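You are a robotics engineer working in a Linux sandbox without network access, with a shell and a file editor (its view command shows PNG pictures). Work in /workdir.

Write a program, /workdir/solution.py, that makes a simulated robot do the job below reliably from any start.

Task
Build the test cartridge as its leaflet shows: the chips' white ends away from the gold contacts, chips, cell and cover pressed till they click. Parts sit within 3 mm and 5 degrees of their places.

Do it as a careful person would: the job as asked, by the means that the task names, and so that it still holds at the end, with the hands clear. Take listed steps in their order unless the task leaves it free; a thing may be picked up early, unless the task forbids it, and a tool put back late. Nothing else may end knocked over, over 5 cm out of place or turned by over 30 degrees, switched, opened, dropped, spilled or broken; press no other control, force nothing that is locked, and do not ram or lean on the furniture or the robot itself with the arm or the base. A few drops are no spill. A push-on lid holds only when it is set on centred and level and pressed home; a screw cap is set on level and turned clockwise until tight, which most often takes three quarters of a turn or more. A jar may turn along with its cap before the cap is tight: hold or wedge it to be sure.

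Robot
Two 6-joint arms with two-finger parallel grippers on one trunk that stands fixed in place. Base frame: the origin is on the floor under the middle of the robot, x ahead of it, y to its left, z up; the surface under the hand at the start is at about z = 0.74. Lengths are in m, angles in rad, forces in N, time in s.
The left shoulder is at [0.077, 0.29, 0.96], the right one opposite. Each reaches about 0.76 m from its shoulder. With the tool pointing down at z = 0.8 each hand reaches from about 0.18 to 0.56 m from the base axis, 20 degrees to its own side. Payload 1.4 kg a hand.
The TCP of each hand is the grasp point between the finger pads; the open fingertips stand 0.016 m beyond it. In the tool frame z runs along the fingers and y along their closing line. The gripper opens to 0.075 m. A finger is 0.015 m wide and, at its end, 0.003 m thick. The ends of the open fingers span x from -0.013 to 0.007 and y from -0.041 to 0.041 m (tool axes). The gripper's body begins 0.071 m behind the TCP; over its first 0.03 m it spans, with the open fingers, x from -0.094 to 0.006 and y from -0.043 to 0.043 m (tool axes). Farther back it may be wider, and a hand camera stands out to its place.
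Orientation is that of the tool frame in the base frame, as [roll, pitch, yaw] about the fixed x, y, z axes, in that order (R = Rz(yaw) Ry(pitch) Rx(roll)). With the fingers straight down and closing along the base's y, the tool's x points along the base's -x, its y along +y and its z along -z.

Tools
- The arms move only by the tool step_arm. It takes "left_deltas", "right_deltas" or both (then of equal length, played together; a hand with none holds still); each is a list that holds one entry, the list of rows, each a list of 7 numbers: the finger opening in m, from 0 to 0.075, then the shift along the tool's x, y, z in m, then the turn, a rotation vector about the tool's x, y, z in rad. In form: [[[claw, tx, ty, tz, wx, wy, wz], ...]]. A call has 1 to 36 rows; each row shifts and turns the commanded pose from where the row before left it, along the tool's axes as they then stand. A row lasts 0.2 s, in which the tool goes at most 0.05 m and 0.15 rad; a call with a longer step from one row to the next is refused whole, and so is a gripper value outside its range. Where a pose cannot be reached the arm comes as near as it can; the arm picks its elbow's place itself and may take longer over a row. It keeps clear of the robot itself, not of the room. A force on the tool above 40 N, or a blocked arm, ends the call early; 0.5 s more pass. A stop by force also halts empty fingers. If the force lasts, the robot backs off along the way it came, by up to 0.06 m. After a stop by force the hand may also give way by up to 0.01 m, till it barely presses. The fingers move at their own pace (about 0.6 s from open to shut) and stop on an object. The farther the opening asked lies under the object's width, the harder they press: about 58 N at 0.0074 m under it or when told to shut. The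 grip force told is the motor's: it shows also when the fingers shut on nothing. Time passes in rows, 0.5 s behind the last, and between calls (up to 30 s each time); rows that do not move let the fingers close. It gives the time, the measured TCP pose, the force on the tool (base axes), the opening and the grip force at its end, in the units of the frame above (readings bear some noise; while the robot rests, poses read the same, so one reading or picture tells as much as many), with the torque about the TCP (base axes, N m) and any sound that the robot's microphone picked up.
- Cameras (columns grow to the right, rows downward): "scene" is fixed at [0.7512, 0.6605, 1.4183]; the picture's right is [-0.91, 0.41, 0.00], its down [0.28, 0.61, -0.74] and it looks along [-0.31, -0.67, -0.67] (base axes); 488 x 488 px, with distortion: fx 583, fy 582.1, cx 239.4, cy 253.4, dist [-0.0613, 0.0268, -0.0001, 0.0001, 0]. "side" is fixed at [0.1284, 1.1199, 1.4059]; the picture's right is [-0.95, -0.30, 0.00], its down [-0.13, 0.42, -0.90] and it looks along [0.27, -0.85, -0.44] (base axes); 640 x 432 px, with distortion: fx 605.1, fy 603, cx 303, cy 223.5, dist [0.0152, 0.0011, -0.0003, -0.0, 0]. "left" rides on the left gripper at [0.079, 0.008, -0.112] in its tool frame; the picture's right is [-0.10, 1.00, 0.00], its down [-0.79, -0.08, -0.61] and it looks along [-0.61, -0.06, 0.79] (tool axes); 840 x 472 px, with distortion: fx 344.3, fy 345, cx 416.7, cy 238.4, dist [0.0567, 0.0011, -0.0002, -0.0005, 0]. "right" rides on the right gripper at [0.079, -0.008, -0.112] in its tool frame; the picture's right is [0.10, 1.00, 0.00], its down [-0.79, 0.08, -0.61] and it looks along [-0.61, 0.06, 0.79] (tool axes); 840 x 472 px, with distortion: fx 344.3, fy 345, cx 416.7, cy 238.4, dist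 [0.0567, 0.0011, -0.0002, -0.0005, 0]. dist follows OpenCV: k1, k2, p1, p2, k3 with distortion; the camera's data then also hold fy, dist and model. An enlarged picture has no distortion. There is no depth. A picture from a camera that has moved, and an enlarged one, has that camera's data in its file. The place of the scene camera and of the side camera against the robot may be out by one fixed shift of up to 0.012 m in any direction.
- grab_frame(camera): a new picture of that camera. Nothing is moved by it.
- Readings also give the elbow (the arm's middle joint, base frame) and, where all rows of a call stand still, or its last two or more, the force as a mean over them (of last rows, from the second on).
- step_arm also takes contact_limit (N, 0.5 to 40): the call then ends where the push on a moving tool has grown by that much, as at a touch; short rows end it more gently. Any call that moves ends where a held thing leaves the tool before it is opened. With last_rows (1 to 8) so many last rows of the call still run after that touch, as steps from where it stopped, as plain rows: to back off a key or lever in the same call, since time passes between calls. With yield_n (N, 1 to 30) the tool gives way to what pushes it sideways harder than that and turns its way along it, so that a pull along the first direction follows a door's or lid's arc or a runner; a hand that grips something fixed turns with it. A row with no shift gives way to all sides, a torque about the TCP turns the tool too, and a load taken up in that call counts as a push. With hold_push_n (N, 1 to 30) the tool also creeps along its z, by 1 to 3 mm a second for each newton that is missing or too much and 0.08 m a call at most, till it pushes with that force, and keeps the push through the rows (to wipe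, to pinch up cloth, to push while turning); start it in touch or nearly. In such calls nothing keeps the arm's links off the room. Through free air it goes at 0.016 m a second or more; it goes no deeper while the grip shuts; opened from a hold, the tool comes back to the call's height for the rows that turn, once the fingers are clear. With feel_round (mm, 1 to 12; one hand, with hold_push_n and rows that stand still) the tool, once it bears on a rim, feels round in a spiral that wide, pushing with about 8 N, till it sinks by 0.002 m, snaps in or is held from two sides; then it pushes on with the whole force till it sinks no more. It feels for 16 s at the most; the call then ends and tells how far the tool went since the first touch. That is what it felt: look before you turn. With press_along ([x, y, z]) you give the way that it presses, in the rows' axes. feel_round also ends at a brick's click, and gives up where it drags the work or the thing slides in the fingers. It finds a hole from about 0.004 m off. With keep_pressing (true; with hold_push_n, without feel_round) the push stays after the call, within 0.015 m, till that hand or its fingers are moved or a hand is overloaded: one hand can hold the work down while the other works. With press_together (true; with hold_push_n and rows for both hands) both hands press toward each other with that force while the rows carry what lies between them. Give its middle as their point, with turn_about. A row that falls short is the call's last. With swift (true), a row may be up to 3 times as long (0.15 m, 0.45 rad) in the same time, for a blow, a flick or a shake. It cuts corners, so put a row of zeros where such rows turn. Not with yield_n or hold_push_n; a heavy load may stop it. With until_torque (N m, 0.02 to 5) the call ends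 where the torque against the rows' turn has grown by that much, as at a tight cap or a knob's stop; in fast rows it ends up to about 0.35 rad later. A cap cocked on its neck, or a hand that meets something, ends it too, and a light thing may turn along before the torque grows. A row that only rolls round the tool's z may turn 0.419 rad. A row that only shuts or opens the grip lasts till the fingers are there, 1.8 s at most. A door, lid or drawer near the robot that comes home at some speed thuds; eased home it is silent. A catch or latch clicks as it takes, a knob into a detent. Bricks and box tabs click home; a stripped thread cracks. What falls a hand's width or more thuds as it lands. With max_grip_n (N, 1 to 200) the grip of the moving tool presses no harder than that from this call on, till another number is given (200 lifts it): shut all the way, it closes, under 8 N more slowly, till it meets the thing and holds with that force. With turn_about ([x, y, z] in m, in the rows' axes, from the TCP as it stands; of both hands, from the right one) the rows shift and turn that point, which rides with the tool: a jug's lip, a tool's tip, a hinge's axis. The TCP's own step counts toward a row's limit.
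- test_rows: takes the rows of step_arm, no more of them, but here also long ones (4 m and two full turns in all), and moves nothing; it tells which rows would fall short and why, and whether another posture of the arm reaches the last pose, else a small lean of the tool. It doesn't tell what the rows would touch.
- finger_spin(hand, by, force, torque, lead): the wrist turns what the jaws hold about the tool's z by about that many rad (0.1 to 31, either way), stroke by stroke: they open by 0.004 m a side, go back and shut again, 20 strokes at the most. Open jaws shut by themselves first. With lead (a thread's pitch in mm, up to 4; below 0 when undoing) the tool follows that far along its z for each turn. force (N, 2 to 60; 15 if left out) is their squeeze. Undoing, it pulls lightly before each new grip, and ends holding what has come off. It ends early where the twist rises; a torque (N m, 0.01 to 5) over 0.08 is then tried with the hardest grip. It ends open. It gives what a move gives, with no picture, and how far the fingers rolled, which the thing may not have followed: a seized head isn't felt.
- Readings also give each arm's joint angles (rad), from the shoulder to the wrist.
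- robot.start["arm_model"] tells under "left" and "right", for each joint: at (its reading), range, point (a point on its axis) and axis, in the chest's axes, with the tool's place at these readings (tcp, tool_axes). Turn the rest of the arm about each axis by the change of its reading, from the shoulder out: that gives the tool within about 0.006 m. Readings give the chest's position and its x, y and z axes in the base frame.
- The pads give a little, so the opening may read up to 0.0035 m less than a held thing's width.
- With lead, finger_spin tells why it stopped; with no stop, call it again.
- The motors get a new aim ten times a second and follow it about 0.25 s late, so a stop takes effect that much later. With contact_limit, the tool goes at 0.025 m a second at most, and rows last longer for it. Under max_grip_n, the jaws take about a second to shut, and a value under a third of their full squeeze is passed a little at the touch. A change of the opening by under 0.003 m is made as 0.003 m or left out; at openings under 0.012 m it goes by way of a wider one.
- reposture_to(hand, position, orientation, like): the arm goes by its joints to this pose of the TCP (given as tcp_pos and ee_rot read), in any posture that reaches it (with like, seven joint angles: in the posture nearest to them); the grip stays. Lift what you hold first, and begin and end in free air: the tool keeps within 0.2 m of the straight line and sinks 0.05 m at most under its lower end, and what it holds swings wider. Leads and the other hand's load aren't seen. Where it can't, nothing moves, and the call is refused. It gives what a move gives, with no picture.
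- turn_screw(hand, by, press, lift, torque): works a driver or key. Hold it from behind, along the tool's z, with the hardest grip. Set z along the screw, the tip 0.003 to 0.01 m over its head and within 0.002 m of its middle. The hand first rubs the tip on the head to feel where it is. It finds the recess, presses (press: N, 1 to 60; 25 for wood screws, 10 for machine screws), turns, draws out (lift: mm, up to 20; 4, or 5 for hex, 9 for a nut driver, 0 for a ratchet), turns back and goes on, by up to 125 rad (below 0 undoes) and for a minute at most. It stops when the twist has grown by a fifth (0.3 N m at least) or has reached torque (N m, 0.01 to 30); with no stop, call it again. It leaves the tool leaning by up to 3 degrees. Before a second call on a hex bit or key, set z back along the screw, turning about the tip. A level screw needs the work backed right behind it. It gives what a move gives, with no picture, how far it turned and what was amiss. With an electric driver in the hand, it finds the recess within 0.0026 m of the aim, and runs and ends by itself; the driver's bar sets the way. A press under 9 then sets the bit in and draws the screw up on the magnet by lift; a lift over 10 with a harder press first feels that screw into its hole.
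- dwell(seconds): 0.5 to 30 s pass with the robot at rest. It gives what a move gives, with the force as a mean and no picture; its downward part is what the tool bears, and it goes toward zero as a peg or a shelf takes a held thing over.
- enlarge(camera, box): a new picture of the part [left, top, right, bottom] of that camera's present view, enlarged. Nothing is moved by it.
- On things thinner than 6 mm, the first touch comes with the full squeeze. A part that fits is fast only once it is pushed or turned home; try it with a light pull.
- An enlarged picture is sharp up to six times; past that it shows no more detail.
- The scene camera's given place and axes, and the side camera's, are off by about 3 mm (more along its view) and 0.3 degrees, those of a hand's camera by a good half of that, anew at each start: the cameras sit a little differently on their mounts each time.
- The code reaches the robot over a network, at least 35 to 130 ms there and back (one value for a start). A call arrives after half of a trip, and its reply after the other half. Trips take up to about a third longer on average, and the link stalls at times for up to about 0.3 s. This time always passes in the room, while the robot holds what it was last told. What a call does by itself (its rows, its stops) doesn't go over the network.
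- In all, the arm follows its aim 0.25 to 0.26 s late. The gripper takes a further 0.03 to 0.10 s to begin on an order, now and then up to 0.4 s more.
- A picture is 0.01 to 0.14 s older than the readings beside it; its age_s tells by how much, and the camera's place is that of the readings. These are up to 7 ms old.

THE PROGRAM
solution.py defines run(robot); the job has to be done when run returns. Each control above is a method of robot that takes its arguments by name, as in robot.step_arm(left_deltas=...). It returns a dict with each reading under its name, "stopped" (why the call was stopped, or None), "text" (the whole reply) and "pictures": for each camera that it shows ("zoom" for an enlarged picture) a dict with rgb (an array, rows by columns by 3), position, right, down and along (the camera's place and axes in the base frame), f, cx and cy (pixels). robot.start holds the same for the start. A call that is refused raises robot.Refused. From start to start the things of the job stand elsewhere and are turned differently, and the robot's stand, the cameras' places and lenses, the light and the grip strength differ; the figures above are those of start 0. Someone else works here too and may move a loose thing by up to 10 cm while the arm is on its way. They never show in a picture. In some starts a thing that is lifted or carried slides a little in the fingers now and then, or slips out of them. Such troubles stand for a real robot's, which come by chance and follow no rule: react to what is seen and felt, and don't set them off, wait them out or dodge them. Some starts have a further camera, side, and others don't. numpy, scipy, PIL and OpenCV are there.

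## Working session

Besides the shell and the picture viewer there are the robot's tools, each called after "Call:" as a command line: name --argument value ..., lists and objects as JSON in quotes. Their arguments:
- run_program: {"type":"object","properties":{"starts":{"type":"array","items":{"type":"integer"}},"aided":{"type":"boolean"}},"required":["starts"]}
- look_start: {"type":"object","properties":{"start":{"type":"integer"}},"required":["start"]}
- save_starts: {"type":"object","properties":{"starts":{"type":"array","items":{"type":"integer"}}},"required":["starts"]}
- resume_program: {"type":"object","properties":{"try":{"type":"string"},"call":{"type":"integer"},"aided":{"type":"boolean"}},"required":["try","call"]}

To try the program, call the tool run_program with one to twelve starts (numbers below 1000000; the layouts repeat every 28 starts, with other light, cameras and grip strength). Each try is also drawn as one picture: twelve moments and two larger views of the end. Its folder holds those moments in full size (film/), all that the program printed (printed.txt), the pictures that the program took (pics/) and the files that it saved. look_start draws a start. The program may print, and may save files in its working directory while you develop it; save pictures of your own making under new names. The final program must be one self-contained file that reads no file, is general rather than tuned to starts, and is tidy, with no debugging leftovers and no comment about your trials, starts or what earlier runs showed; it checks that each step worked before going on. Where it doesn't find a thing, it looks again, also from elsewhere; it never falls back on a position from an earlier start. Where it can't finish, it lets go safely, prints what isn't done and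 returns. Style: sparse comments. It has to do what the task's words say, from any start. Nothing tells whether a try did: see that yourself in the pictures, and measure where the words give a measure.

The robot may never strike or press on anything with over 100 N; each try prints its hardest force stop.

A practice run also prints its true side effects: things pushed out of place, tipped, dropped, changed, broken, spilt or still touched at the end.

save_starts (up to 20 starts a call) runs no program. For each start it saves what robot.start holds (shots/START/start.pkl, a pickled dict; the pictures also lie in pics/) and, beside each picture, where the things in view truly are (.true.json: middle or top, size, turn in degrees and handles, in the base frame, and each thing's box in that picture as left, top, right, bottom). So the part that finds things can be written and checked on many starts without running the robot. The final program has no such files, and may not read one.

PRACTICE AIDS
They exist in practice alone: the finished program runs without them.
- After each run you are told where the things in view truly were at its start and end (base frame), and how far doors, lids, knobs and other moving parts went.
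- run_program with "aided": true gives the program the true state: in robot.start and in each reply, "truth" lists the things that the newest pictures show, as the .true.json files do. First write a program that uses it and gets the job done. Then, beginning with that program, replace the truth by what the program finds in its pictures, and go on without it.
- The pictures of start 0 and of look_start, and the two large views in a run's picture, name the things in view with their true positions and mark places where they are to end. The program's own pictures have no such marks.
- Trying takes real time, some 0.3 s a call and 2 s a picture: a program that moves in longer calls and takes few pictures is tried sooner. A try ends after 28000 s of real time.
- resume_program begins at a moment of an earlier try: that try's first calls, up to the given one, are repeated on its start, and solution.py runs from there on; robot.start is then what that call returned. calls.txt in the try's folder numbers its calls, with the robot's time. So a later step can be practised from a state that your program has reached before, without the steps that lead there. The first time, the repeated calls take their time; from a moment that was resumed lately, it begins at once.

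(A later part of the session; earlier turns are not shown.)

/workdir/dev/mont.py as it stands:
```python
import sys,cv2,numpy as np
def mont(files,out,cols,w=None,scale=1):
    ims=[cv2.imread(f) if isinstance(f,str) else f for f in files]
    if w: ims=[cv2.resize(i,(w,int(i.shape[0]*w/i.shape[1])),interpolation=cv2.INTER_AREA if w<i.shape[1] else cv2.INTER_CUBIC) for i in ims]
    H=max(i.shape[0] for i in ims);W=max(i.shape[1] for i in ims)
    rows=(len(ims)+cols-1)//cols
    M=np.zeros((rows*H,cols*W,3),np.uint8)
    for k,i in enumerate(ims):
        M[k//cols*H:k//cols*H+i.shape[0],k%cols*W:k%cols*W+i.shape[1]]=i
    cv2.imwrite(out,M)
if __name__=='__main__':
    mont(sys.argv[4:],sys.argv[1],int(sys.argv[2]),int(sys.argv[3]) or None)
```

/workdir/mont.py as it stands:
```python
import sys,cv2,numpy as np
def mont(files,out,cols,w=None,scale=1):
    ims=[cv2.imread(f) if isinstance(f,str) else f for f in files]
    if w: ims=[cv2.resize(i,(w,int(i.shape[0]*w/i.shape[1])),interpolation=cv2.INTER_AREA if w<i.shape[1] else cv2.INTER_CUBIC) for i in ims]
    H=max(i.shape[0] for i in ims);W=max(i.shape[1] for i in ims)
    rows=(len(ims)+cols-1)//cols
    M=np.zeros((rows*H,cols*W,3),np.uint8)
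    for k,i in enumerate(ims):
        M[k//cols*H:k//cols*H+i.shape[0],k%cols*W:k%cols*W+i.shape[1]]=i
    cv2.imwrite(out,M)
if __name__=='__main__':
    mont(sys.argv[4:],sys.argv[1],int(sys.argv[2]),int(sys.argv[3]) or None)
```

Call:
run_program --starts '[174,175,176,177,178,179,180,181,182,183,184,185]'

```text
start 174: the program ran to its end; ended at 390 s after 315 calls; force stops 0; side effects: none; picture: runs/067_start174/film.png
truly, at the start (base frame, m): cartridge board middle [0.573, 0.205, 0.767], turned -90.0 degrees; program chip middle [0.503, 0.313, 0.745], turned -101.0 degrees; picture chip middle [0.407, -0.121, 0.745], turned -19.0 degrees; memory chip middle [0.437, 0.088, 0.756], turned -33.0 degrees; logic chip middle [0.48, -0.105, 0.763], turned -90.0 degrees; coin cell middle [0.48, -0.175, 0.763], turned -90.0 degrees; cartridge cover middle [0.579, -0.192, 0.761], turned -134.0 degrees
truly, at the end (base frame, m): cartridge board middle [0.511, 0.02, 0.762], turned -90.0 degrees; program chip middle [0.515, 0.065, 0.765], turned -89.0 degrees; picture chip middle [0.515, 0.042, 0.766], turned -90.0 degrees; logic chip middle [0.515, 0.0, 0.766], turned -90.0 degrees; coin cell middle [0.517, -0.022, 0.765], turned -91.0 degrees; cartridge cover middle [0.511, 0.02, 0.764], turned -90.0 degrees
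[315] The cartridge is built.

start 175: the program ran to its end; ended at 436 s after 339 calls; force stops 0; side effects: none; picture: runs/067_start175/film.png
truly, at the start (base frame, m): cartridge board middle [0.573, 0.255, 0.767], turned -90.0 degrees; program chip middle [0.402, 0.075, 0.745], turned -158.0 degrees; picture chip middle [0.48, 0.195, 0.763], turned -90.0 degrees; memory chip middle [0.507, 0.366, 0.75], turned -179.0 degrees; logic chip middle [0.48, -0.055, 0.763], turned -90.0 degrees; coin cell middle [0.48, -0.125, 0.763], turned -90.0 degrees; cartridge cover middle [0.566, -0.15, 0.761], turned 55.0 degrees
truly, at the end (base frame, m): cartridge board middle [0.511, 0.07, 0.762], turned -90.0 degrees; program chip middle [0.515, 0.115, 0.765], turned -90.0 degrees; picture chip middle [0.515, 0.092, 0.765], turned -90.0 degrees; memory chip middle [0.515, 0.069, 0.765], turned -90.0 degrees; logic chip middle [0.515, 0.051, 0.765], turned -90.0 degrees; coin cell middle [0.517, 0.028, 0.765], turned -90.0 degrees; cartridge cover middle [0.511, 0.07, 0.764], turned -90.0 degrees; cartridge bottom shell middle [0.511, 0.07, 0.757], turned -90.0 degrees
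[339] The cartridge is built.

start 176: the program ran to its end; ended at 472 s after 368 calls; force stops 0; side effects: none; picture: runs/067_start176/film.png
truly, at the start (base frame, m): cartridge board middle [0.573, 0.205, 0.767], turned -90.0 degrees; program chip middle [0.404, 0.191, 0.745], turned 84.0 degrees; picture chip middle [0.434, 0.265, 0.756], turned 46.0 degrees; memory chip middle [0.4, -0.066, 0.745], turned 28.0 degrees; logic chip middle [0.48, -0.105, 0.763], turned -90.0 degrees; coin cell middle [0.48, -0.175, 0.763], turned -90.0 degrees; cartridge cover middle [0.585, -0.126, 0.761], turned -29.0 degrees
truly, at the end (base frame, m): cartridge board middle [0.511, 0.019, 0.762], turned -90.0 degrees; program chip middle [0.515, 0.064, 0.765], turned -89.0 degrees; picture chip middle [0.515, 0.041, 0.765], turned -90.0 degrees; memory chip middle [0.515, 0.018, 0.765], turned -91.0 degrees; logic chip middle [0.515, 0.0, 0.765], turned -90.0 degrees; coin cell middle [0.517, -0.023, 0.765], turned -90.0 degrees; cartridge cover middle [0.511, 0.02, 0.764], turned -90.0 degrees
[368] The cartridge is built.

start 177: the program ran to its end; ended at 490 s after 359 calls; force stops 0; side effects: none; picture: runs/067_start177/film.png
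truly, at the start (base frame, m): cartridge board middle [0.573, 0.105, 0.767], turned -90.0 degrees; program chip middle [0.567, 0.224, 0.745], turned 156.0 degrees; picture chip middle [0.655, 0.138, 0.745], turned 0.0 degrees; memory chip middle [0.434, 0.005, 0.756], turned 121.0 degrees; logic chip middle [0.48, -0.205, 0.763], turned -90.0 degrees; coin cell middle [0.48, -0.275, 0.763], turned -90.0 degrees; cartridge cover middle [0.576, -0.282, 0.761], turned -80.0 degrees
truly, at the end (base frame, m): cartridge board middle [0.511, -0.08, 0.762], turned -90.0 degrees; program chip middle [0.515, -0.035, 0.765], turned -90.0 degrees; picture chip middle [0.515, -0.058, 0.765], turned -90.0 degrees; memory chip middle [0.515, -0.081, 0.766], turned -90.0 degrees; logic chip middle [0.515, -0.1, 0.765], turned -91.0 degrees; coin cell middle [0.517, -0.122, 0.765], turned -90.0 degrees; cartridge cover middle [0.511, -0.08, 0.764], turned -90.0 degrees
[359] The cartridge is built.

start 178: the program ran to its end; ended at 471 s after 373 calls; force stops 0; side effects: none; picture: runs/067_start178/film.png
truly, at the start (base frame, m): cartridge board middle [0.573, 0.205, 0.767], turned -90.0 degrees; program chip middle [0.517, 0.198, 0.756], turned 44.0 degrees; picture chip middle [0.387, 0.095, 0.745], turned 2.0 degrees; memory chip middle [0.429, 0.217, 0.756], turned -158.0 degrees; logic chip middle [0.48, -0.105, 0.763], turned -90.0 degrees; coin cell middle [0.48, -0.175, 0.763], turned -90.0 degrees; cartridge cover middle [0.573, -0.165, 0.761], turned -90.0 degrees
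truly, at the end (base frame, m): cartridge board middle [0.511, 0.019, 0.762], turned -90.0 degrees; program chip middle [0.516, 0.064, 0.766], turned -90.0 degrees; picture chip middle [0.515, 0.041, 0.765], turned -90.0 degrees; memory chip middle [0.515, 0.018, 0.765], turned -91.0 degrees; logic chip middle [0.515, -0.001, 0.765], turned -90.0 degrees; cartridge cover middle [0.511, 0.019, 0.764], turned -90.0 degrees
[373] The cartridge is built.

start 179: the program ran to its end; ended at 482 s after 343 calls; force stops 0; side effects: none; picture: runs/067_start179/film.png
truly, at the start (base frame, m): cartridge board middle [0.573, 0.255, 0.767], turned -90.0 degrees; program chip middle [0.439, 0.107, 0.756], turned -124.0 degrees; picture chip middle [0.549, 0.384, 0.745], turned 159.0 degrees; memory chip middle [0.448, 0.314, 0.756], turned -27.0 degrees; logic chip middle [0.48, -0.055, 0.763], turned -90.0 degrees; coin cell middle [0.48, -0.125, 0.763], turned -90.0 degrees; cartridge cover middle [0.582, -0.145, 0.761], turned 32.0 degrees; cartridge bottom shell middle [0.51, 0.07, 0.757], turned -90.0 degrees; cartridge kit board middle [0.525, 0.07, 0.751], turned -90.0 degrees
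truly, at the end (base frame, m): cartridge board middle [0.511, 0.071, 0.762], turned -90.0 degrees; program chip middle [0.515, 0.116, 0.765], turned -90.0 degrees; picture chip middle [0.515, 0.093, 0.766], turned -89.0 degrees; memory chip middle [0.515, 0.07, 0.765], turned -90.0 degrees; logic chip middle [0.516, 0.051, 0.766], turned -89.0 degrees; coin cell middle [0.517, 0.029, 0.765], turned -89.0 degrees; cartridge cover middle [0.511, 0.07, 0.764], turned -90.0 degrees
[343] The cartridge is built.

start 180: the program ran to its end; ended at 593 s after 434 calls; force stops 0; side effects: none; picture: runs/067_start180/film.png
truly, at the start (base frame, m): cartridge board middle [0.573, 0.255, 0.767], turned -90.0 degrees; program chip middle [0.555, 0.359, 0.752], turned 150.0 degrees; picture chip middle [0.4, -0.001, 0.745], turned -3.0 degrees; memory chip middle [0.513, 0.222, 0.756], turned 49.0 degrees; logic chip middle [0.48, -0.055, 0.763], turned -90.0 degrees; coin cell middle [0.48, -0.125, 0.763], turned -90.0 degrees; cartridge cover middle [0.573, -0.115, 0.761], turned -90.0 degrees
truly, at the end (base frame, m): cartridge board middle [0.511, 0.069, 0.762], turned -90.0 degrees; program chip middle [0.515, 0.114, 0.765], turned -90.0 degrees; picture chip middle [0.514, 0.091, 0.765], turned -90.0 degrees; memory chip middle [0.515, 0.068, 0.765], turned -90.0 degrees; coin cell middle [0.516, 0.027, 0.765], turned -90.0 degrees; cartridge cover middle [0.51, 0.07, 0.764], turned -90.0 degrees
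[65] Trouble: the program chip is not where it was
[388] Trouble: stopped in row 7 (left hand): the held thing left the tool; the commanded pose is now the measured one
[434] The cartridge is built.

start 181: the program ran to its end; ended at 491 s after 387 calls; force stops 0; side effects: none; picture: runs/067_start181/film.png
truly, at the start (base frame, m): cartridge board middle [0.573, 0.255, 0.767], turned -90.0 degrees; program chip middle [0.437, 0.105, 0.756], turned -39.0 degrees; picture chip middle [0.389, 0.188, 0.745], turned -42.0 degrees; memory chip middle [0.428, -0.014, 0.756], turned -26.0 degrees; logic chip middle [0.48, -0.055, 0.763], turned -90.0 degrees; coin cell middle [0.48, -0.125, 0.763], turned -90.0 degrees; cartridge cover middle [0.591, -0.071, 0.761], turned 134.0 degrees; cartridge bottom shell middle [0.51, 0.07, 0.757], turned -90.0 degrees; cartridge kit board middle [0.525, 0.07, 0.751], turned -90.0 degrees
truly, at the end (base frame, m): cartridge board middle [0.511, 0.07, 0.762], turned -90.0 degrees; program chip middle [0.515, 0.115, 0.766], turned -90.0 degrees; picture chip middle [0.515, 0.092, 0.766], turned -90.0 degrees; memory chip middle [0.515, 0.069, 0.765], turned -90.0 degrees; logic chip middle [0.515, 0.05, 0.765], turned -90.0 degrees; coin cell middle [0.517, 0.028, 0.765], turned -90.0 degrees; cartridge cover middle [0.511, 0.07, 0.764], turned -90.0 degrees
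[40] Trouble: the board slipped out of the fingers
[387] The cartridge is built.

start 182: the program ran to its end; ended at 612 s after 475 calls; force stops 1, the hardest at 42 N; side effects: none; picture: runs/067_start182/film.png
truly, at the start (base frame, m): cartridge board middle [0.573, 0.205, 0.767], turned -90.0 degrees; program chip middle [0.406, 0.081, 0.749], turned -55.0 degrees; picture chip middle [0.433, 0.032, 0.756], turned 94.0 degrees; memory chip middle [0.452, 0.128, 0.764], turned 92.0 degrees; logic chip middle [0.48, -0.105, 0.763], turned -90.0 degrees; coin cell middle [0.48, -0.175, 0.763], turned -90.0 degrees; cartridge cover middle [0.573, -0.165, 0.761], turned -90.0 degrees
truly, at the end (base frame, m): cartridge board middle [0.511, 0.02, 0.762], turned -90.0 degrees; program chip middle [0.516, 0.064, 0.765], turned -90.0 degrees; picture chip middle [0.516, 0.041, 0.765], turned -90.0 degrees; memory chip middle [0.515, 0.018, 0.766], turned -90.0 degrees; logic chip middle [0.515, 0.0, 0.765], turned -90.0 degrees; coin cell middle [0.517, -0.023, 0.765], turned -90.0 degrees; cartridge cover middle [0.511, 0.02, 0.764], turned -90.0 degrees
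[200] Trouble: the big chip could not be gripped where it lay
[372] Trouble: the coin cell does not sit in its place
[421] Trouble: the cover is not where it was
[475] The cartridge is built.

start 183: the program ran to its end; ended at 507 s after 370 calls; force stops 0; side effects: none; picture: runs/067_start183/film.png
truly, at the start (base frame, m): cartridge board middle [0.573, 0.205, 0.767], turned -90.0 degrees; program chip middle [0.438, 0.156, 0.756], turned 0.0 degrees; picture chip middle [0.406, -0.131, 0.745], turned -10.0 degrees; memory chip middle [0.65, 0.315, 0.745], turned -132.0 degrees; logic chip middle [0.48, -0.105, 0.763], turned -90.0 degrees; coin cell middle [0.48, -0.175, 0.763], turned -90.0 degrees; cartridge cover middle [0.563, -0.148, 0.761], turned 61.0 degrees
truly, at the end (base frame, m): cartridge board middle [0.51, 0.02, 0.762], turned -90.0 degrees; program chip middle [0.514, 0.065, 0.766], turned -90.0 degrees; picture chip middle [0.515, 0.042, 0.766], turned -90.0 degrees; memory chip middle [0.515, 0.019, 0.765], turned -90.0 degrees; logic chip middle [0.514, 0.001, 0.766], turned -90.0 degrees; coin cell middle [0.516, -0.022, 0.765], turned -90.0 degrees; cartridge cover middle [0.51, 0.02, 0.764], turned -90.0 degrees
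[370] The cartridge is built.

start 184: the program ran to its end; ended at 571 s after 407 calls; force stops 0; side effects: none; picture: runs/067_start184/film.png
truly, at the start (base frame, m): cartridge board middle [0.523, 0.205, 0.767], turned -90.0 degrees; program chip middle [0.344, 0.167, 0.745], turned 6.0 degrees; picture chip middle [0.488, 0.297, 0.756], turned 117.0 degrees; memory chip middle [0.342, 0.251, 0.745], turned -21.0 degrees; logic chip middle [0.43, -0.105, 0.763], turned -90.0 degrees; coin cell middle [0.43, -0.175, 0.763], turned -90.0 degrees; cartridge cover middle [0.557, 0.019, 0.761], turned 80.0 degrees; cartridge bottom shell middle [0.46, 0.02, 0.757], turned -90.0 degrees; cartridge kit board middle [0.475, 0.02, 0.751], turned -90.0 degrees; cartridge leaflet middle [0.717, 0.028, 0.873], turned -92.0 degrees
truly, at the end (base frame, m): cartridge board middle [0.461, 0.02, 0.762], turned -90.0 degrees; program chip middle [0.465, 0.065, 0.766], turned -90.0 degrees; picture chip middle [0.465, 0.042, 0.765], turned -90.0 degrees; memory chip middle [0.465, 0.019, 0.765], turned -90.0 degrees; logic chip middle [0.465, 0.001, 0.765], turned -90.0 degrees; coin cell middle [0.467, -0.022, 0.765], turned -90.0 degrees; cartridge cover middle [0.46, 0.021, 0.764], turned -90.0 degrees
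[407] The cartridge is built.

start 185: the program ran to its end; ended at 611 s after 450 calls; force stops 0; side effects: none; picture: runs/067_start185/film.png
truly, at the start (base frame, m): cartridge board middle [0.573, 0.305, 0.767], turned -90.0 degrees; program chip middle [0.652, 0.357, 0.745], turned -14.0 degrees; picture chip middle [0.445, 0.314, 0.759], turned 60.0 degrees; memory chip middle [0.596, 0.443, 0.745], turned -129.0 degrees; logic chip middle [0.48, -0.005, 0.763], turned -90.0 degrees; coin cell middle [0.48, -0.075, 0.763], turned -90.0 degrees; cartridge cover middle [0.603, 0.012, 0.761], turned -106.0 degrees
truly, at the end (base frame, m): cartridge board middle [0.51, 0.12, 0.762], turned -90.0 degrees; program chip middle [0.514, 0.165, 0.765], turned -90.0 degrees; picture chip middle [0.514, 0.142, 0.766], turned -90.0 degrees; memory chip middle [0.514, 0.119, 0.765], turned -89.0 degrees; logic chip middle [0.514, 0.101, 0.765], turned -89.0 degrees; coin cell middle [0.516, 0.078, 0.765], turned -90.0 degrees; cartridge cover middle [0.511, 0.12, 0.764], turned -90.0 degrees; cartridge bottom shell middle [0.511, 0.12, 0.757], turned -90.0 degrees; cartridge kit board middle [0.525, 0.12, 0.751], turned -90.0 degrees
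[450] The cartridge is built.
```

```bash
cd /workdir && for s in 174 178 180; do grep -n "INSERT cover\|PICK cover" runs/067_start$s/log.txt | head -3; done; grep -v "^\s*$" runs/067_start182/log.txt | cut -c1-170 | sed -n '/^\[ *1[5-9][0-9]\]/,/^\[ *23[0-9]\]/p' | head -90
```

```text
87:[259] PICK cover [ 584.4 -203.8  751.4] yaw -45 tilt 0 t=316 real=655
91:[271] INSERT cover [ 581.9 -204.   764.6] yaw -45 tilt 0 t=333 real=680
102:[320] PICK cover [ 574.1 -168.4  751.3] yaw -0 tilt 0 t=407 real=758
106:[334] INSERT cover [ 570.1 -168.6  764.7] yaw -0 tilt 0 t=421 real=786
131:[348] PICK cover [ 579.4 -119.1  752.2] yaw 0 tilt 0 t=463 real=850
137:[372] PICK cover [ 349.7 -109.7  740.7] yaw 15 tilt 0 t=500 real=903
141:[387] INSERT cover [ 348.5 -109.2  753.5] yaw 15 tilt 0 t=523 real=931
[156] PICK memory chip [384.9 131.9 741.2] yaw -90 tilt 0 t=207 real=388
[159]   close left w 15.8 [384.8 133.1 762. ] yaw -90 tilt 159
[161]   home 1  [ 0.2  1.   2.8 -0.3 -0.1  0.1] look 0.86
[166]   gripped 14.7 [ 0.3  0.  -1.4 -0.5 -0.3  0. ]
[168] INSERT memory chip [384.5 131.4 754.9] yaw -90 tilt 0 t=220 real=404
[181]   home 5 [-0.6  0.7  1.7] [ 0.  -0.6 -0.3] [1.2 1.1 0.5] [-1.3  0.5  0. ] [ 0.5 -0.3  1.4  0.1  0.2  0.1] look 0.84
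[183]   misfit [0.3 4.7 0.3] [ 0.3  0.1  4.7  0.3 -0.   0.2]
[186]   *** heard: snap
[190]   bear False [ 3. -2.  7.] [ 3. -1. 13.] [ 1.  0. 16.] grip 51 [518.5  22.6 785.2] yaw 0 tilt 159
[193] misfit [0.4 1.1 0.7] [ 0.4  0.   1.1  0.4 -0.6  0. ]
[193] PICK big chip [409.9  88.3 751.7] yaw -145 tilt 117 t=253 real=488
[193]   DISLODGE big chip [409.9  88.3 751.7] yaw -145 tilt 117 t=253 real=488
[196]     find big chip True [-0.3 -1.3 -1.   5.7  3.1  1.2] 0.96 438
[198]     home 1  [-0.   0.5  2.2  0.4 -0.6  0.2] look 0.89
[200] Trouble: the big chip could not be gripped where it lay
[200] RECOVER t=265 real=505
[203] kit [531.2  23.5 751. ] yaw 0 tilt 0 0.3
[204] search left [354.6 101.5 904.5] yaw -0 tilt 175
[206] FOUND big chip [405.5  93.9 750.2] yaw 29 tilt 179
[206] identify program chip [407.2  94.6 740. ] True (1.2s)
[206] PICK big chip [405.5  93.9 750.2] yaw 29 tilt 179 t=274 real=519
[209]   close left w 15.8 [405.3  93.5 755.9] yaw 29 tilt 175
[215]   home 3 [1.2 0.7 2.4] [1.1 2.  0.4] [ 0.5 -0.2 -1.4  0.3  0.3  0.2] look 0.85
[218]   gripped 15.1 [ 0.8 -0.5 -0.1  0.2  0.1  0.2]
[220] HAND_OVER big chip [403.9  92.8 763.9] yaw 29 tilt 179 t=291 real=546
[226]   read True big chip -> program chip [-0.1 -3.8 -0.6  0.4 -1.2  0.3]
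[226]   close right w 36.5 [367.2 -67.2 856.1] yaw 85 tilt 105
[228]   home 1  [-0.6 -1.3  0.7 -0.3 -0.   0.3] look 0.88
[231]   gripped 35.7 [ 0.8  0.1  0.4 -0.1  0.1  0.3]
```

```bash
cd /workdir && grep -v "^\s*$" runs/067_start182/log.txt | cut -c1-190 | sed -n '/PICK coin/,$p' | head -90; grep -n -i "stop" runs/067_start182/log.txt | head
```

```text
[312] PICK coin cell [ 487.8 -171.4  761.3] yaw 0 tilt 1 t=419 real=784
[315]   close right w 24.6 [ 486.6 -174.1  779.1] yaw 91 tilt 154
[319]   home 2 [-1.7 -0.2  3.1] [ 1.3  0.  -0.7 -0.1  0.   0.2] look 0.84
[322]   gripped 23.3 [ 2.2  1.  -0.5  0.  -0.2 -0. ]
[324] LAY_DOWN coin cell [ 488.  -169.7  776.9] yaw 1 tilt 3 t=432 real=806
[327]   find coin cell True [ 0.  -0.4  0.2 -0.4 -0.1 -0.1] 0.62 117
[333] PICK coin cell [ 491.6 -221.5  752. ] yaw 0 tilt 0 t=439 real=823
[336]   close right w 24.6 [ 491.5 -222.1  768.3] yaw 90 tilt 154
[342]   home 3 [0.2 1.7 0.7] [-0.   1.2  0.1] [-1.  -0.4  0.4  0.3  0.1  0.1] look 0.87
[345]   gripped 23.1 [ 0.3 -0.3 -0.1  0.3 -0.2  0.1]
[347]   find coin cell True [-0.4  1.2  3.9 -0.4 14.7  2.1] 0.82 149
[347] INSERT coin cell [ 489.9 -219.2  768.2] yaw 2 tilt 15 t=452 real=846
[358]   home 4 [-2.   1.4  1.6] [ 0.7  1.1 -0.4] [ 0.2 -0.8  0.3] [ 0.4 -0.2  0.5 -0.1 -0.1 -0.1] look 0.80
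[360]   misfit [0.2 4.9 0.4] [-0.1 -0.1  4.9 -0.  -0.4 -0.3]
[367]   TEXT stops so far: 1, the hardest at 42 N
[367]   TEXT stopped in row 2 (right hand): the force on the tool passed its limit at 42 N (the readings are from after the stop); the commanded pose is now the measured one
[367]   STOP stopped in row 2 (right hand): the force on the tool passed its limit at 42 N (the reading
[368]   TEXT stops so far: 1, the hardest at 42 N
[369]   TEXT stops so far: 1, the hardest at 42 N
[369]   bear False [-1. -0. 10.] [-3. -2. 21.] [-6. -4. 26.] [-10.  -6.  28.] [-8. -4. 30.] [-8. -6. 30.] [-9. -5. 16.] grip 39 [518.8 -23.4 781.2] yaw 88 tilt 150
[370]   TEXT stops so far: 1, the hardest at 42 N
[371]   TEXT stops so far: 1, the hardest at 42 N
[372]   find coin cell True [ 1.1 -2.6  0.  -0.1 -0.2 -6.2] 0.88 142
[372] misfit [2.7 1.8 0.5] [ 0.1 -0.9  1.8  0.5  0.2 -6.5]
[372] Trouble: the coin cell does not sit in its place
[372] RECOVER t=483 real=912
[373]   TEXT stops so far: 1, the hardest at 42 N
[374]   TEXT stops so far: 1, the hardest at 42 N
[375]   TEXT stops so far: 1, the hardest at 42 N
[375]   RESTATE
[376] kit [530.9  23.1 751. ] yaw 0 tilt 0 0.3
[376] PICK coin cell [522.3 -19.5 763.9] yaw -6 tilt 1 t=490 real=920
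[377]   TEXT stops so far: 1, the hardest at 42 N
[379]   close right w 24.6 [521.5 -22.2 782.3] yaw 83 tilt 155
[380]   TEXT stops so far: 1, the hardest at 42 N
[382]   TEXT stops so far: 1, the hardest at 42 N
[384]   TEXT stops so far: 1, the hardest at 42 N
[385]   home 3 [-1.5  1.6  1.1] [ 0.9 -1.6  1.4] [-0.1 -0.2  0.5 -0.1 -0.1  0.1] look 0.76
[386]   TEXT stops so far: 1, the hardest at 42 N
[388]   TEXT stops so far: 1, the hardest at 42 N
[390]   TEXT stops so far: 1, the hardest at 42 N
[390]   gripped 23.2 [ 0.7  0.6 -0.7 -0.1 -0.   0. ]
[391]   TEXT stops so far: 1, the hardest at 42 N
[392] INSERT coin cell [523.6 -18.8 776.6] yaw -6 tilt 1 t=508 real=946
[393]   TEXT stops so far: 1, the hardest at 42 N
[396]   TEXT stops so far: 1, the hardest at 42 N
[398]   TEXT stops so far: 1, the hardest at 42 N
[400]   TEXT stops so far: 1, the hardest at 42 N
[402]   TEXT stops so far: 1, the hardest at 42 N
[403]   home 4 [-0.9  0.6  1.8] [ 0.5  0.4 -0.3] [-0.6 -0.6 -0.6] [ 0.2 -0.3  0.6 -0.   0.  -0. ] look 0.80
[404]   TEXT stops so far: 1, the hardest at 42 N
[405]   misfit [0.6 1.5 0.3] [ 0.5 -0.1  1.5 -0.3 -0.1  0.3]
[406]   TEXT stops so far: 1, the hardest at 42 N
[407]   TEXT stops so far: 1, the hardest at 42 N
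[408]   TEXT stops so far: 1, the hardest at 42 N
[409]   *** heard: snap
[409]   TEXT stops so far: 1, the hardest at 42 N
[410]   TEXT stops so far: 1, the hardest at 42 N
[411]   TEXT stops so far: 1, the hardest at 42 N
[412]   TEXT stops so far: 1, the hardest at 42 N
[413]   TEXT stops so far: 1, the hardest at 42 N
[413]   bear False [4. 1. 4.] [ 4.  1. 12.] [ 4.  1. 14.] [-3. -3. 18.] grip 40 [522.6 -22.1 779.9] yaw 90 tilt 155
[414]   TEXT stops so far: 1, the hardest at 42 N
[415]   TEXT stops so far: 1, the hardest at 42 N
[416] misfit [0.5 0.6 0.3] [ 0.1 -0.5  0.6  0.3 -0.1  0. ]
[416] PICK cover [ 579.4 -160.   752.4] yaw 1 tilt 0 t=534 real=1000
[417]   TEXT stops so far: 1, the hardest at 42 N
[419]   find cover False [-8.6 -3.2 -2.7 -0.1  0.1 -1.4] 0.09 36
[421]   find cover False [-16.3  -4.8  -1.6  -0.4   0.5  -0.8] 0.18 56
[421] Trouble: the cover is not where it was
[421] RECOVER t=538 real=1012
[422]   TEXT stops so far: 1, the hardest at 42 N
[423]   TEXT stops so far: 1, the hardest at 42 N
[424] kit [532.1  23.1 751. ] yaw 0 tilt 0 0.3
[425] TEXT stops so far: 1, the hardest at 42 N
[425] search right [ 505.8 -160.7  894.1] yaw 0 tilt 165
[427] find cover False [-4.  -0.4  3.9 -0.7  0.8 -0.4] 0.17 138
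[428] find cover False [-1.8  0.5 -1.1 -0.1  0.  -0.5] 0.03 26
[429] FOUND cover [ 563.2 -110.2  751.3] yaw -0 tilt 0
[429] identify cover [565.2 -99.1 751. ] True (0.8s)
[429] PICK cover [ 563.2 -110.2  751.3] yaw -0 tilt 0 t=550 real=1031
[430]   TEXT stops so far: 1, the hardest at 42 N
[432]   close right w 58.0 [ 563.4 -115.   775.4] yaw 90 tilt 145
[433]   TEXT stops so far: 1, the hardest at 42 N
[435]   TEXT stops so far: 1, the hardest at 42 N
[436]   home 2 [-1.2  0.3  2. ] [1.2 0.2 0.2 0.3 0.  0.1] look 0.85
[437]   TEXT stops so far: 1, the hardest at 42 N
[439]   TEXT stops so far: 1, the hardest at 42 N
[439]   gripped 57.3 [ 0.9  0.1  1.4  0.3 -0.   0.1]
[440]   TEXT stops so far: 1, the hardest at 42 N
128:[367]   TEXT stops so far: 1, the hardest at 42 N
129:[367]   TEXT stopped in row 2 (right hand): the force on the tool passed its limit at 42 N (the readings are from after the stop); the commanded pose is now the measured one
130:[367]   STOP stopped in row 2 (right hand): the force on the tool passed its limit at 42 N (the reading
131:[368]   TEXT stops so far: 1, the hardest at 42 N
132:[369]   TEXT stops so far: 1, the hardest at 42 N
134:[370]   TEXT stops so far: 1, the hardest at 42 N
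135:[371]   TEXT stops so far: 1, the hardest at 42 N
140:[373]   TEXT stops so far: 1, the hardest at 42 N
141:[374]   TEXT stops so far: 1, the hardest at 42 N
142:[375]   TEXT stops so far: 1, the hardest at 42 N
```

```bash
cd /workdir && ls runs/067_start174/pics | awk -F_ '$1>240 && $1<280' | grep png | tr '\n' ' '; echo; ls runs/067_start178/pics | awk -F_ '$1>305 && $1<340' | grep png | tr '\n' ' '; echo;  ls runs/067_start180/pics | awk -F_ '$1>335 && $1<400' | grep png | tr '\n' ' '
```

```text
250_zoom.png 253_right.png 254_zoom.png 256_zoom.png 258_zoom.png 261_zoom.png 263_right.png 264_zoom.png 267_zoom.png 269_zoom.png 271_zoom.png 273_zoom.png 275_zoom.png 277_zoom.png 
306_zoom.png 315_zoom.png 318_right.png 319_zoom.png 321_zoom.png 323_zoom.png 325_zoom.png 328_zoom.png 330_right.png 331_zoom.png 333_zoom.png 335_zoom.png 337_zoom.png 
336_zoom.png 338_zoom.png 340_zoom.png 342_zoom.png 345_zoom.png 347_right.png 348_zoom.png 350_right.png 354_zoom.png 358_left.png 359_zoom.png 361_zoom.png 363_zoom.png 365_zoom.png 368_zoom.png 370_left.png 371_zoom.png 373_zoom.png 376_zoom.png 378_zoom.png 388_zoom.png 392_right.png 394_right.png 395_zoom.png 397_zoom.png 399_zoom.png 
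```

```bash
cd /workdir && rm -f view/a.png && python mont.py view/a.png 3 560 runs/067_start174/pics/258_zoom.png runs/067_start178/pics/319_zoom.png runs/067_start180/pics/348_zoom.png runs/067_start182/pics/358_zoom.png runs/067_start182/pics/360_zoom.png runs/067_start182/pics/372_zoom.png
```

```text
[ WARN:0@0.047] global loadsave.cpp:275 findDecoder imread_('runs/067_start182/pics/358_zoom.png'): can't open/read file: check file path/integrity
[ WARN:0@0.047] global loadsave.cpp:275 findDecoder imread_('runs/067_start182/pics/360_zoom.png'): can't open/read file: check file path/integrity
[ WARN:0@0.047] global loadsave.cpp:275 findDecoder imread_('runs/067_start182/pics/372_zoom.png'): can't open/read file: check file path/integrity
Traceback (most recent call last):
  File "/workdir/mont.py", line 12, in <module>
    mont(sys.argv[4:],sys.argv[1],int(sys.argv[2]),int(sys.argv[3]) or None)
    ~~~~^^^^^^^^^^^^^^^^^^^^^^^^^^^^^^^^^^^^^^^^^^^^^^^^^^^^^^^^^^^^^^^^^^^^
  File "/workdir/mont.py", line 4, in mont
    if w: ims=[cv2.resize(i,(w,int(i.shape[0]*w/i.shape[1])),interpolation=cv2.INTER_AREA if w<i.shape[1] else cv2.INTER_CUBIC) for i in ims]
                                   ^^^^^^^
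AttributeError: 'NoneType' object has no attribute 'shape'
```

View /workdir/view/a.png

```text
The path /workdir/view/a.png does not exist. Please provide a valid path.
```

```bash
cd /workdir && ls runs/067_start182/pics | awk -F_ '$1>345 && $1<376' | grep png | tr '\n' ' '; P=runs/067_start182/pics; F=$(ls $P | awk -F_ '$1>354 && $1<373' | grep zoom.png | tail -3 | sed "s|^|$P/|"); rm -f view/a.png && python mont.py view/a.png 3 560 runs/067_start174/pics/258_zoom.png runs/067_start178/pics/319_zoom.png runs/067_start180/pics/348_zoom.png $F
```

```text
349_zoom.png 351_right.png 352_zoom.png 354_zoom.png 357_zoom.png 359_zoom.png 362_zoom.png 364_right.png 365_zoom.png 367_right.png 371_zoom.png 373_right.png 374_zoom.png 
```

View /workdir/view/a.png

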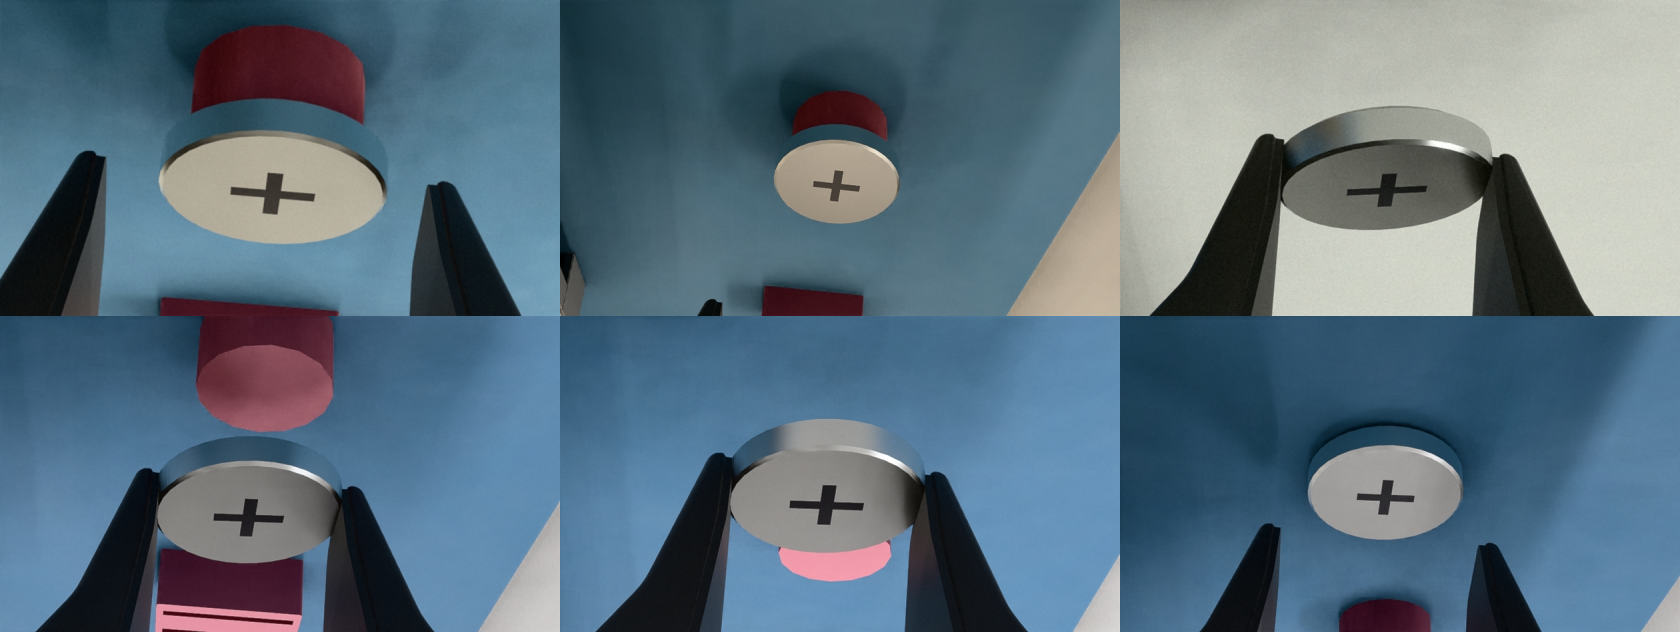

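```bash
cd /workdir && for s in 174:259 178:320 180:348; do d=runs/067_start${s%:*}; ls $d | grep '^o' | awk -F'[o_]' -v n=${s#*:} '$2<=n' | tail -1 | sed "s|^|$d/|"; done > /tmp/l; ls runs/067_start182 | grep '^o' | awk -F'[o_]' '$2>=358 && $2<=372' | tail -4 | sed "s|^|runs/067_start182/|" | head -4 >> /tmp/l; cat /tmp/l; rm -f view/a.png; python mont.py view/a.png 3 560 $(head -3 /tmp/l) $(tail -3 /tmp/l)
```

```text
runs/067_start174/o259_4.jpg
runs/067_start178/o320_1.jpg
runs/067_start180/o348_2.jpg
runs/067_start182/o358_6.jpg
runs/067_start182/o360_7.jpg
runs/067_start182/o372_8.jpg
runs/067_start182/o372_9.jpg
```

View /workdir/view/a.png

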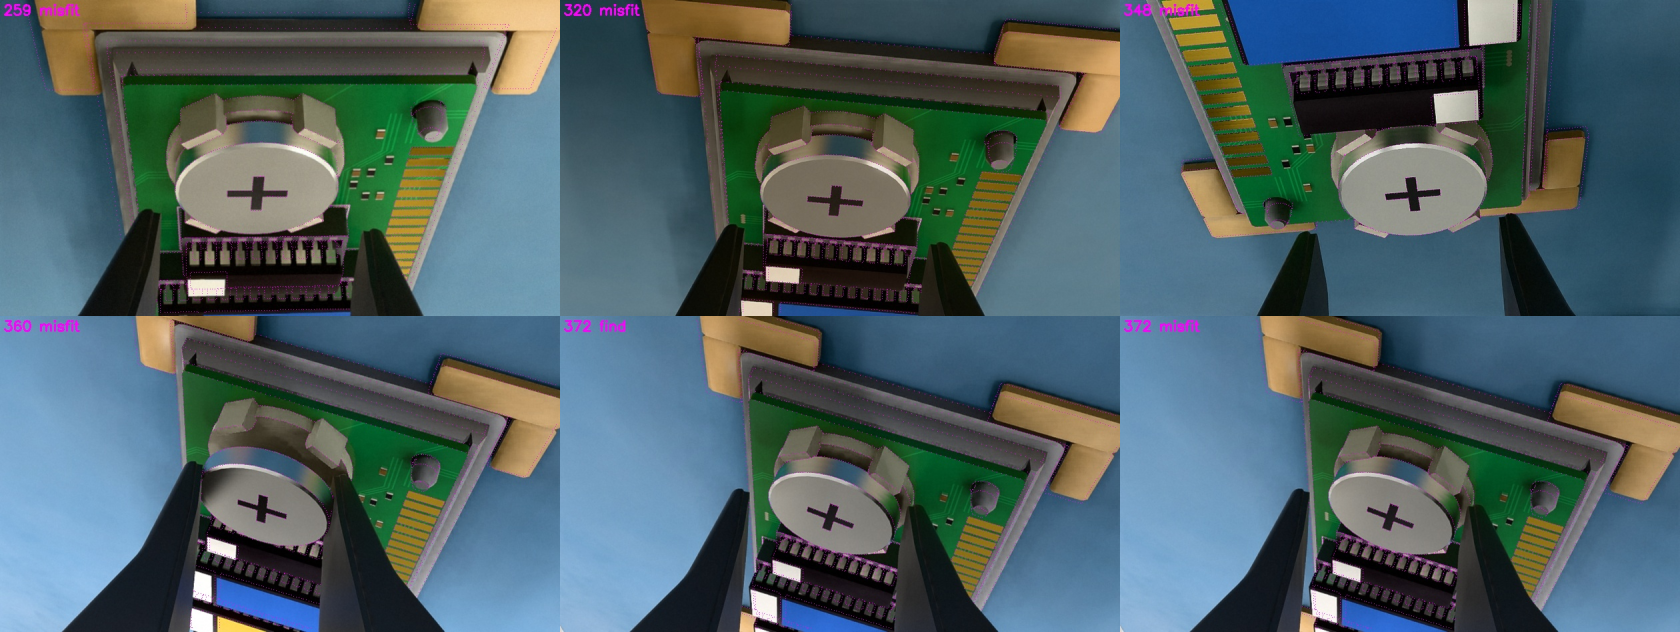

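```bash
cd /workdir && for d in runs/067_start*; do echo -n "${d#*start}:$(grep -c 'heard: snap' $d/log.txt)/$(grep -h 'heard' $d/log.txt | grep -vc snap) "; done; echo; grep -h heard runs/067_start*/log.txt | sed 's/.*heard/heard/' | sort | uniq -c; grep -v TEXT runs/067_start180/log.txt | cut -c1-170 | sed -n '/PICK coin/,$p' | tail -32; grep -v TEXT runs/067_start181/log.txt | cut -c1-170 | sed -n '/PICK board/,/PICK [a-z]* chip/p' | head -40
```

```text
174:6/0 175:6/0 176:6/0 177:6/0 178:6/0 179:6/0 180:6/0 181:6/0 182:6/0 183:6/0 184:6/0 185:6/0 
     72 heard: snap
[358]   home 2 [-1.4  1.   0.1] [ 0.1  0.1  0.7  0.1 -0.  -0.1] look 0.91
[361]   gripped 57.7 [-0.3  0.4  0.1  0.3  0.   0. ]
[363] LAY_DOWN cover [ 580.  -121.8  765.5] yaw -0 tilt 0 t=489 real=883
[372] PICK cover [ 349.7 -109.7  740.7] yaw 15 tilt 0 t=500 real=903
[376]   close left w 58.0 [ 350.2 -106.8  764.1] yaw -75 tilt 160
[380]   home 2 [2.7 0.5 2.5] [-1.2 -0.2 -0.8 -0.  -0.1 -0.2] look 0.97
[385]   gripped 57.7 [-0.7 -0.3 -0.7 -0.  -0.  -0.2]
[387] INSERT cover [ 348.5 -109.2  753.5] yaw 15 tilt 0 t=523 real=931
[388]   STOP stopped in row 7 (left hand): the held thing left the tool; the commanded pose is now the 
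[388] Trouble: stopped in row 7 (left hand): the held thing left the tool; the commanded pose is now the measured one
[388] RECOVER t=526 real=934
[392]   RESTATE
[393] kit [532.1  64.5 751. ] yaw -0 tilt 0 -0.1
[394] search right [370.5 -60.3 903.8] yaw -0 tilt 175
[396] find cover False [ 2.   2.6 -1.2 -0.1 -0.3 -0.4] 0.11 105
[397] find cover False [-0.5  1.4 -0.5 -0.7 -0.2 -2.1] 0.03 24
[398] FOUND cover [379.7 -72.2 751.5] yaw 19 tilt 1
[398] identify cover [398.  -74.9 740. ] True (1.4s)
[398] PICK cover [379.7 -72.2 751.5] yaw 19 tilt 1 t=540 real=953
[402]   find cover True [  4.5  -0.9 -11.7  -0.9   0.2  -0.2] 0.84 288
[402]   close left w 58.0 [383.6 -70.8 764.5] yaw -71 tilt 160
[406]   home 2 [1.6 1.7 1.4] [ 0.7  0.1 -0.1 -0.1  0.3  0. ] look 0.92
[411]   gripped 57.7 [-0.1 -0.4 -1.2  0.   0.5 -0. ]
[413] INSERT cover [382.  -73.1 754.1] yaw 18 tilt 0 t=566 real=980
[422]   home 3 [-0.1  2.2  2. ] [ 0.6 -2.2  0.6] [ 0.2 -0.6  0.2 -0.2 -0.4  0. ] look 0.91
[424]   misfit [0.4 1.6 0.5] [-0.1 -0.3  1.6 -0.1 -0.4  0.1]
[426]   *** heard: snap
[429]   bear False [-4.  3.  4.] [ 0. -0. 11.] grip 42 [516.5  66.3 778.5] yaw -90 tilt 160
[432] misfit [0.5 0.4 0.2] [ 0.1 -0.3  0.4 -0.   0.1  0.2]
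[432] RECOVER t=587 real=1027
[434] The cartridge is built.
[434] real 1031 {'step_arm': 561, 'enlarge': 204, 'grab_frame': 81} cpu 103
[ 25] PICK board [567.3 248.7 763.4] yaw -0 tilt 0 t=26 real=96
[ 27]   look left wide [-2.9  8.5  0.2 -2.4 -2.  -0.9] 0.88 243
[ 30]   close left w 41.75 [569.9 249.4 783.2] yaw 105 tilt 155
[ 34]   home 2 [0.1 1.9 2.3] [ 0.1 -0.8  1.5 -0.1 -0.1  0.2] look 0.88
[ 37]   gripped 40.7 [ 0.5 -0.9 -1.1  0.  -0.1 -0. ]
[ 39]   find board True [  0.4   1.1   0.   -0.    0.3 -14.5] 0.66 1222
[ 39] LAY_DOWN board [565.9 247.4 776.1] yaw -0 tilt 1 t=54 real=129
[ 40]   STOP stopped in row 1 (left hand): the held thing left the tool; the commanded pose is now the 
[ 40] Trouble: the board slipped out of the fingers
[ 40] RECOVER t=56 real=130
[ 44]   RESTATE
[ 45] kit [518.4  63.7 751. ] yaw -0 tilt 0 -0.3
[ 46] search left [507.7 247.6 898.9] yaw -0 tilt 170
[ 48] FOUND board [565.8 245.4 761.6] yaw 1 tilt 0
[ 48] PICK board [565.8 245.4 761.6] yaw 1 tilt 0 t=69 real=147
[ 51]   close left w 40.0 [570.5 246.9 783.3] yaw 98 tilt 150
[ 57]   home 3 [0.1 3.1 2.1] [ 0.6 -1.7  1.6] [-0.7 -0.4 -1.5 -0.   0.2 -0.3] look 0.86
[ 60]   gripped 37.4 [-1.  -0.7 -0.5 -0.2  0.1 -0.1]
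[ 62] INSERT board [566.7 239.9 775.4] yaw 9 tilt 2 t=88 real=181
[ 69]   home 2 [-0.3  0.6  2.4] [ 0.4  0.5 -0.1  0.1 -0.  -0.1] look 0.87
[ 71]   misfit [0.7 0.5 0. ] [ 0.5 -0.3  0.5  0.   0.  -0.1]
[ 74] misfit [0.6 0.3 0.2] [ 0.4 -0.3  0.3  0.   0.2 -0.1]
[ 74] PICK program chip [430.5  99.  752. ] yaw 51 tilt 0 t=100 real=208
```

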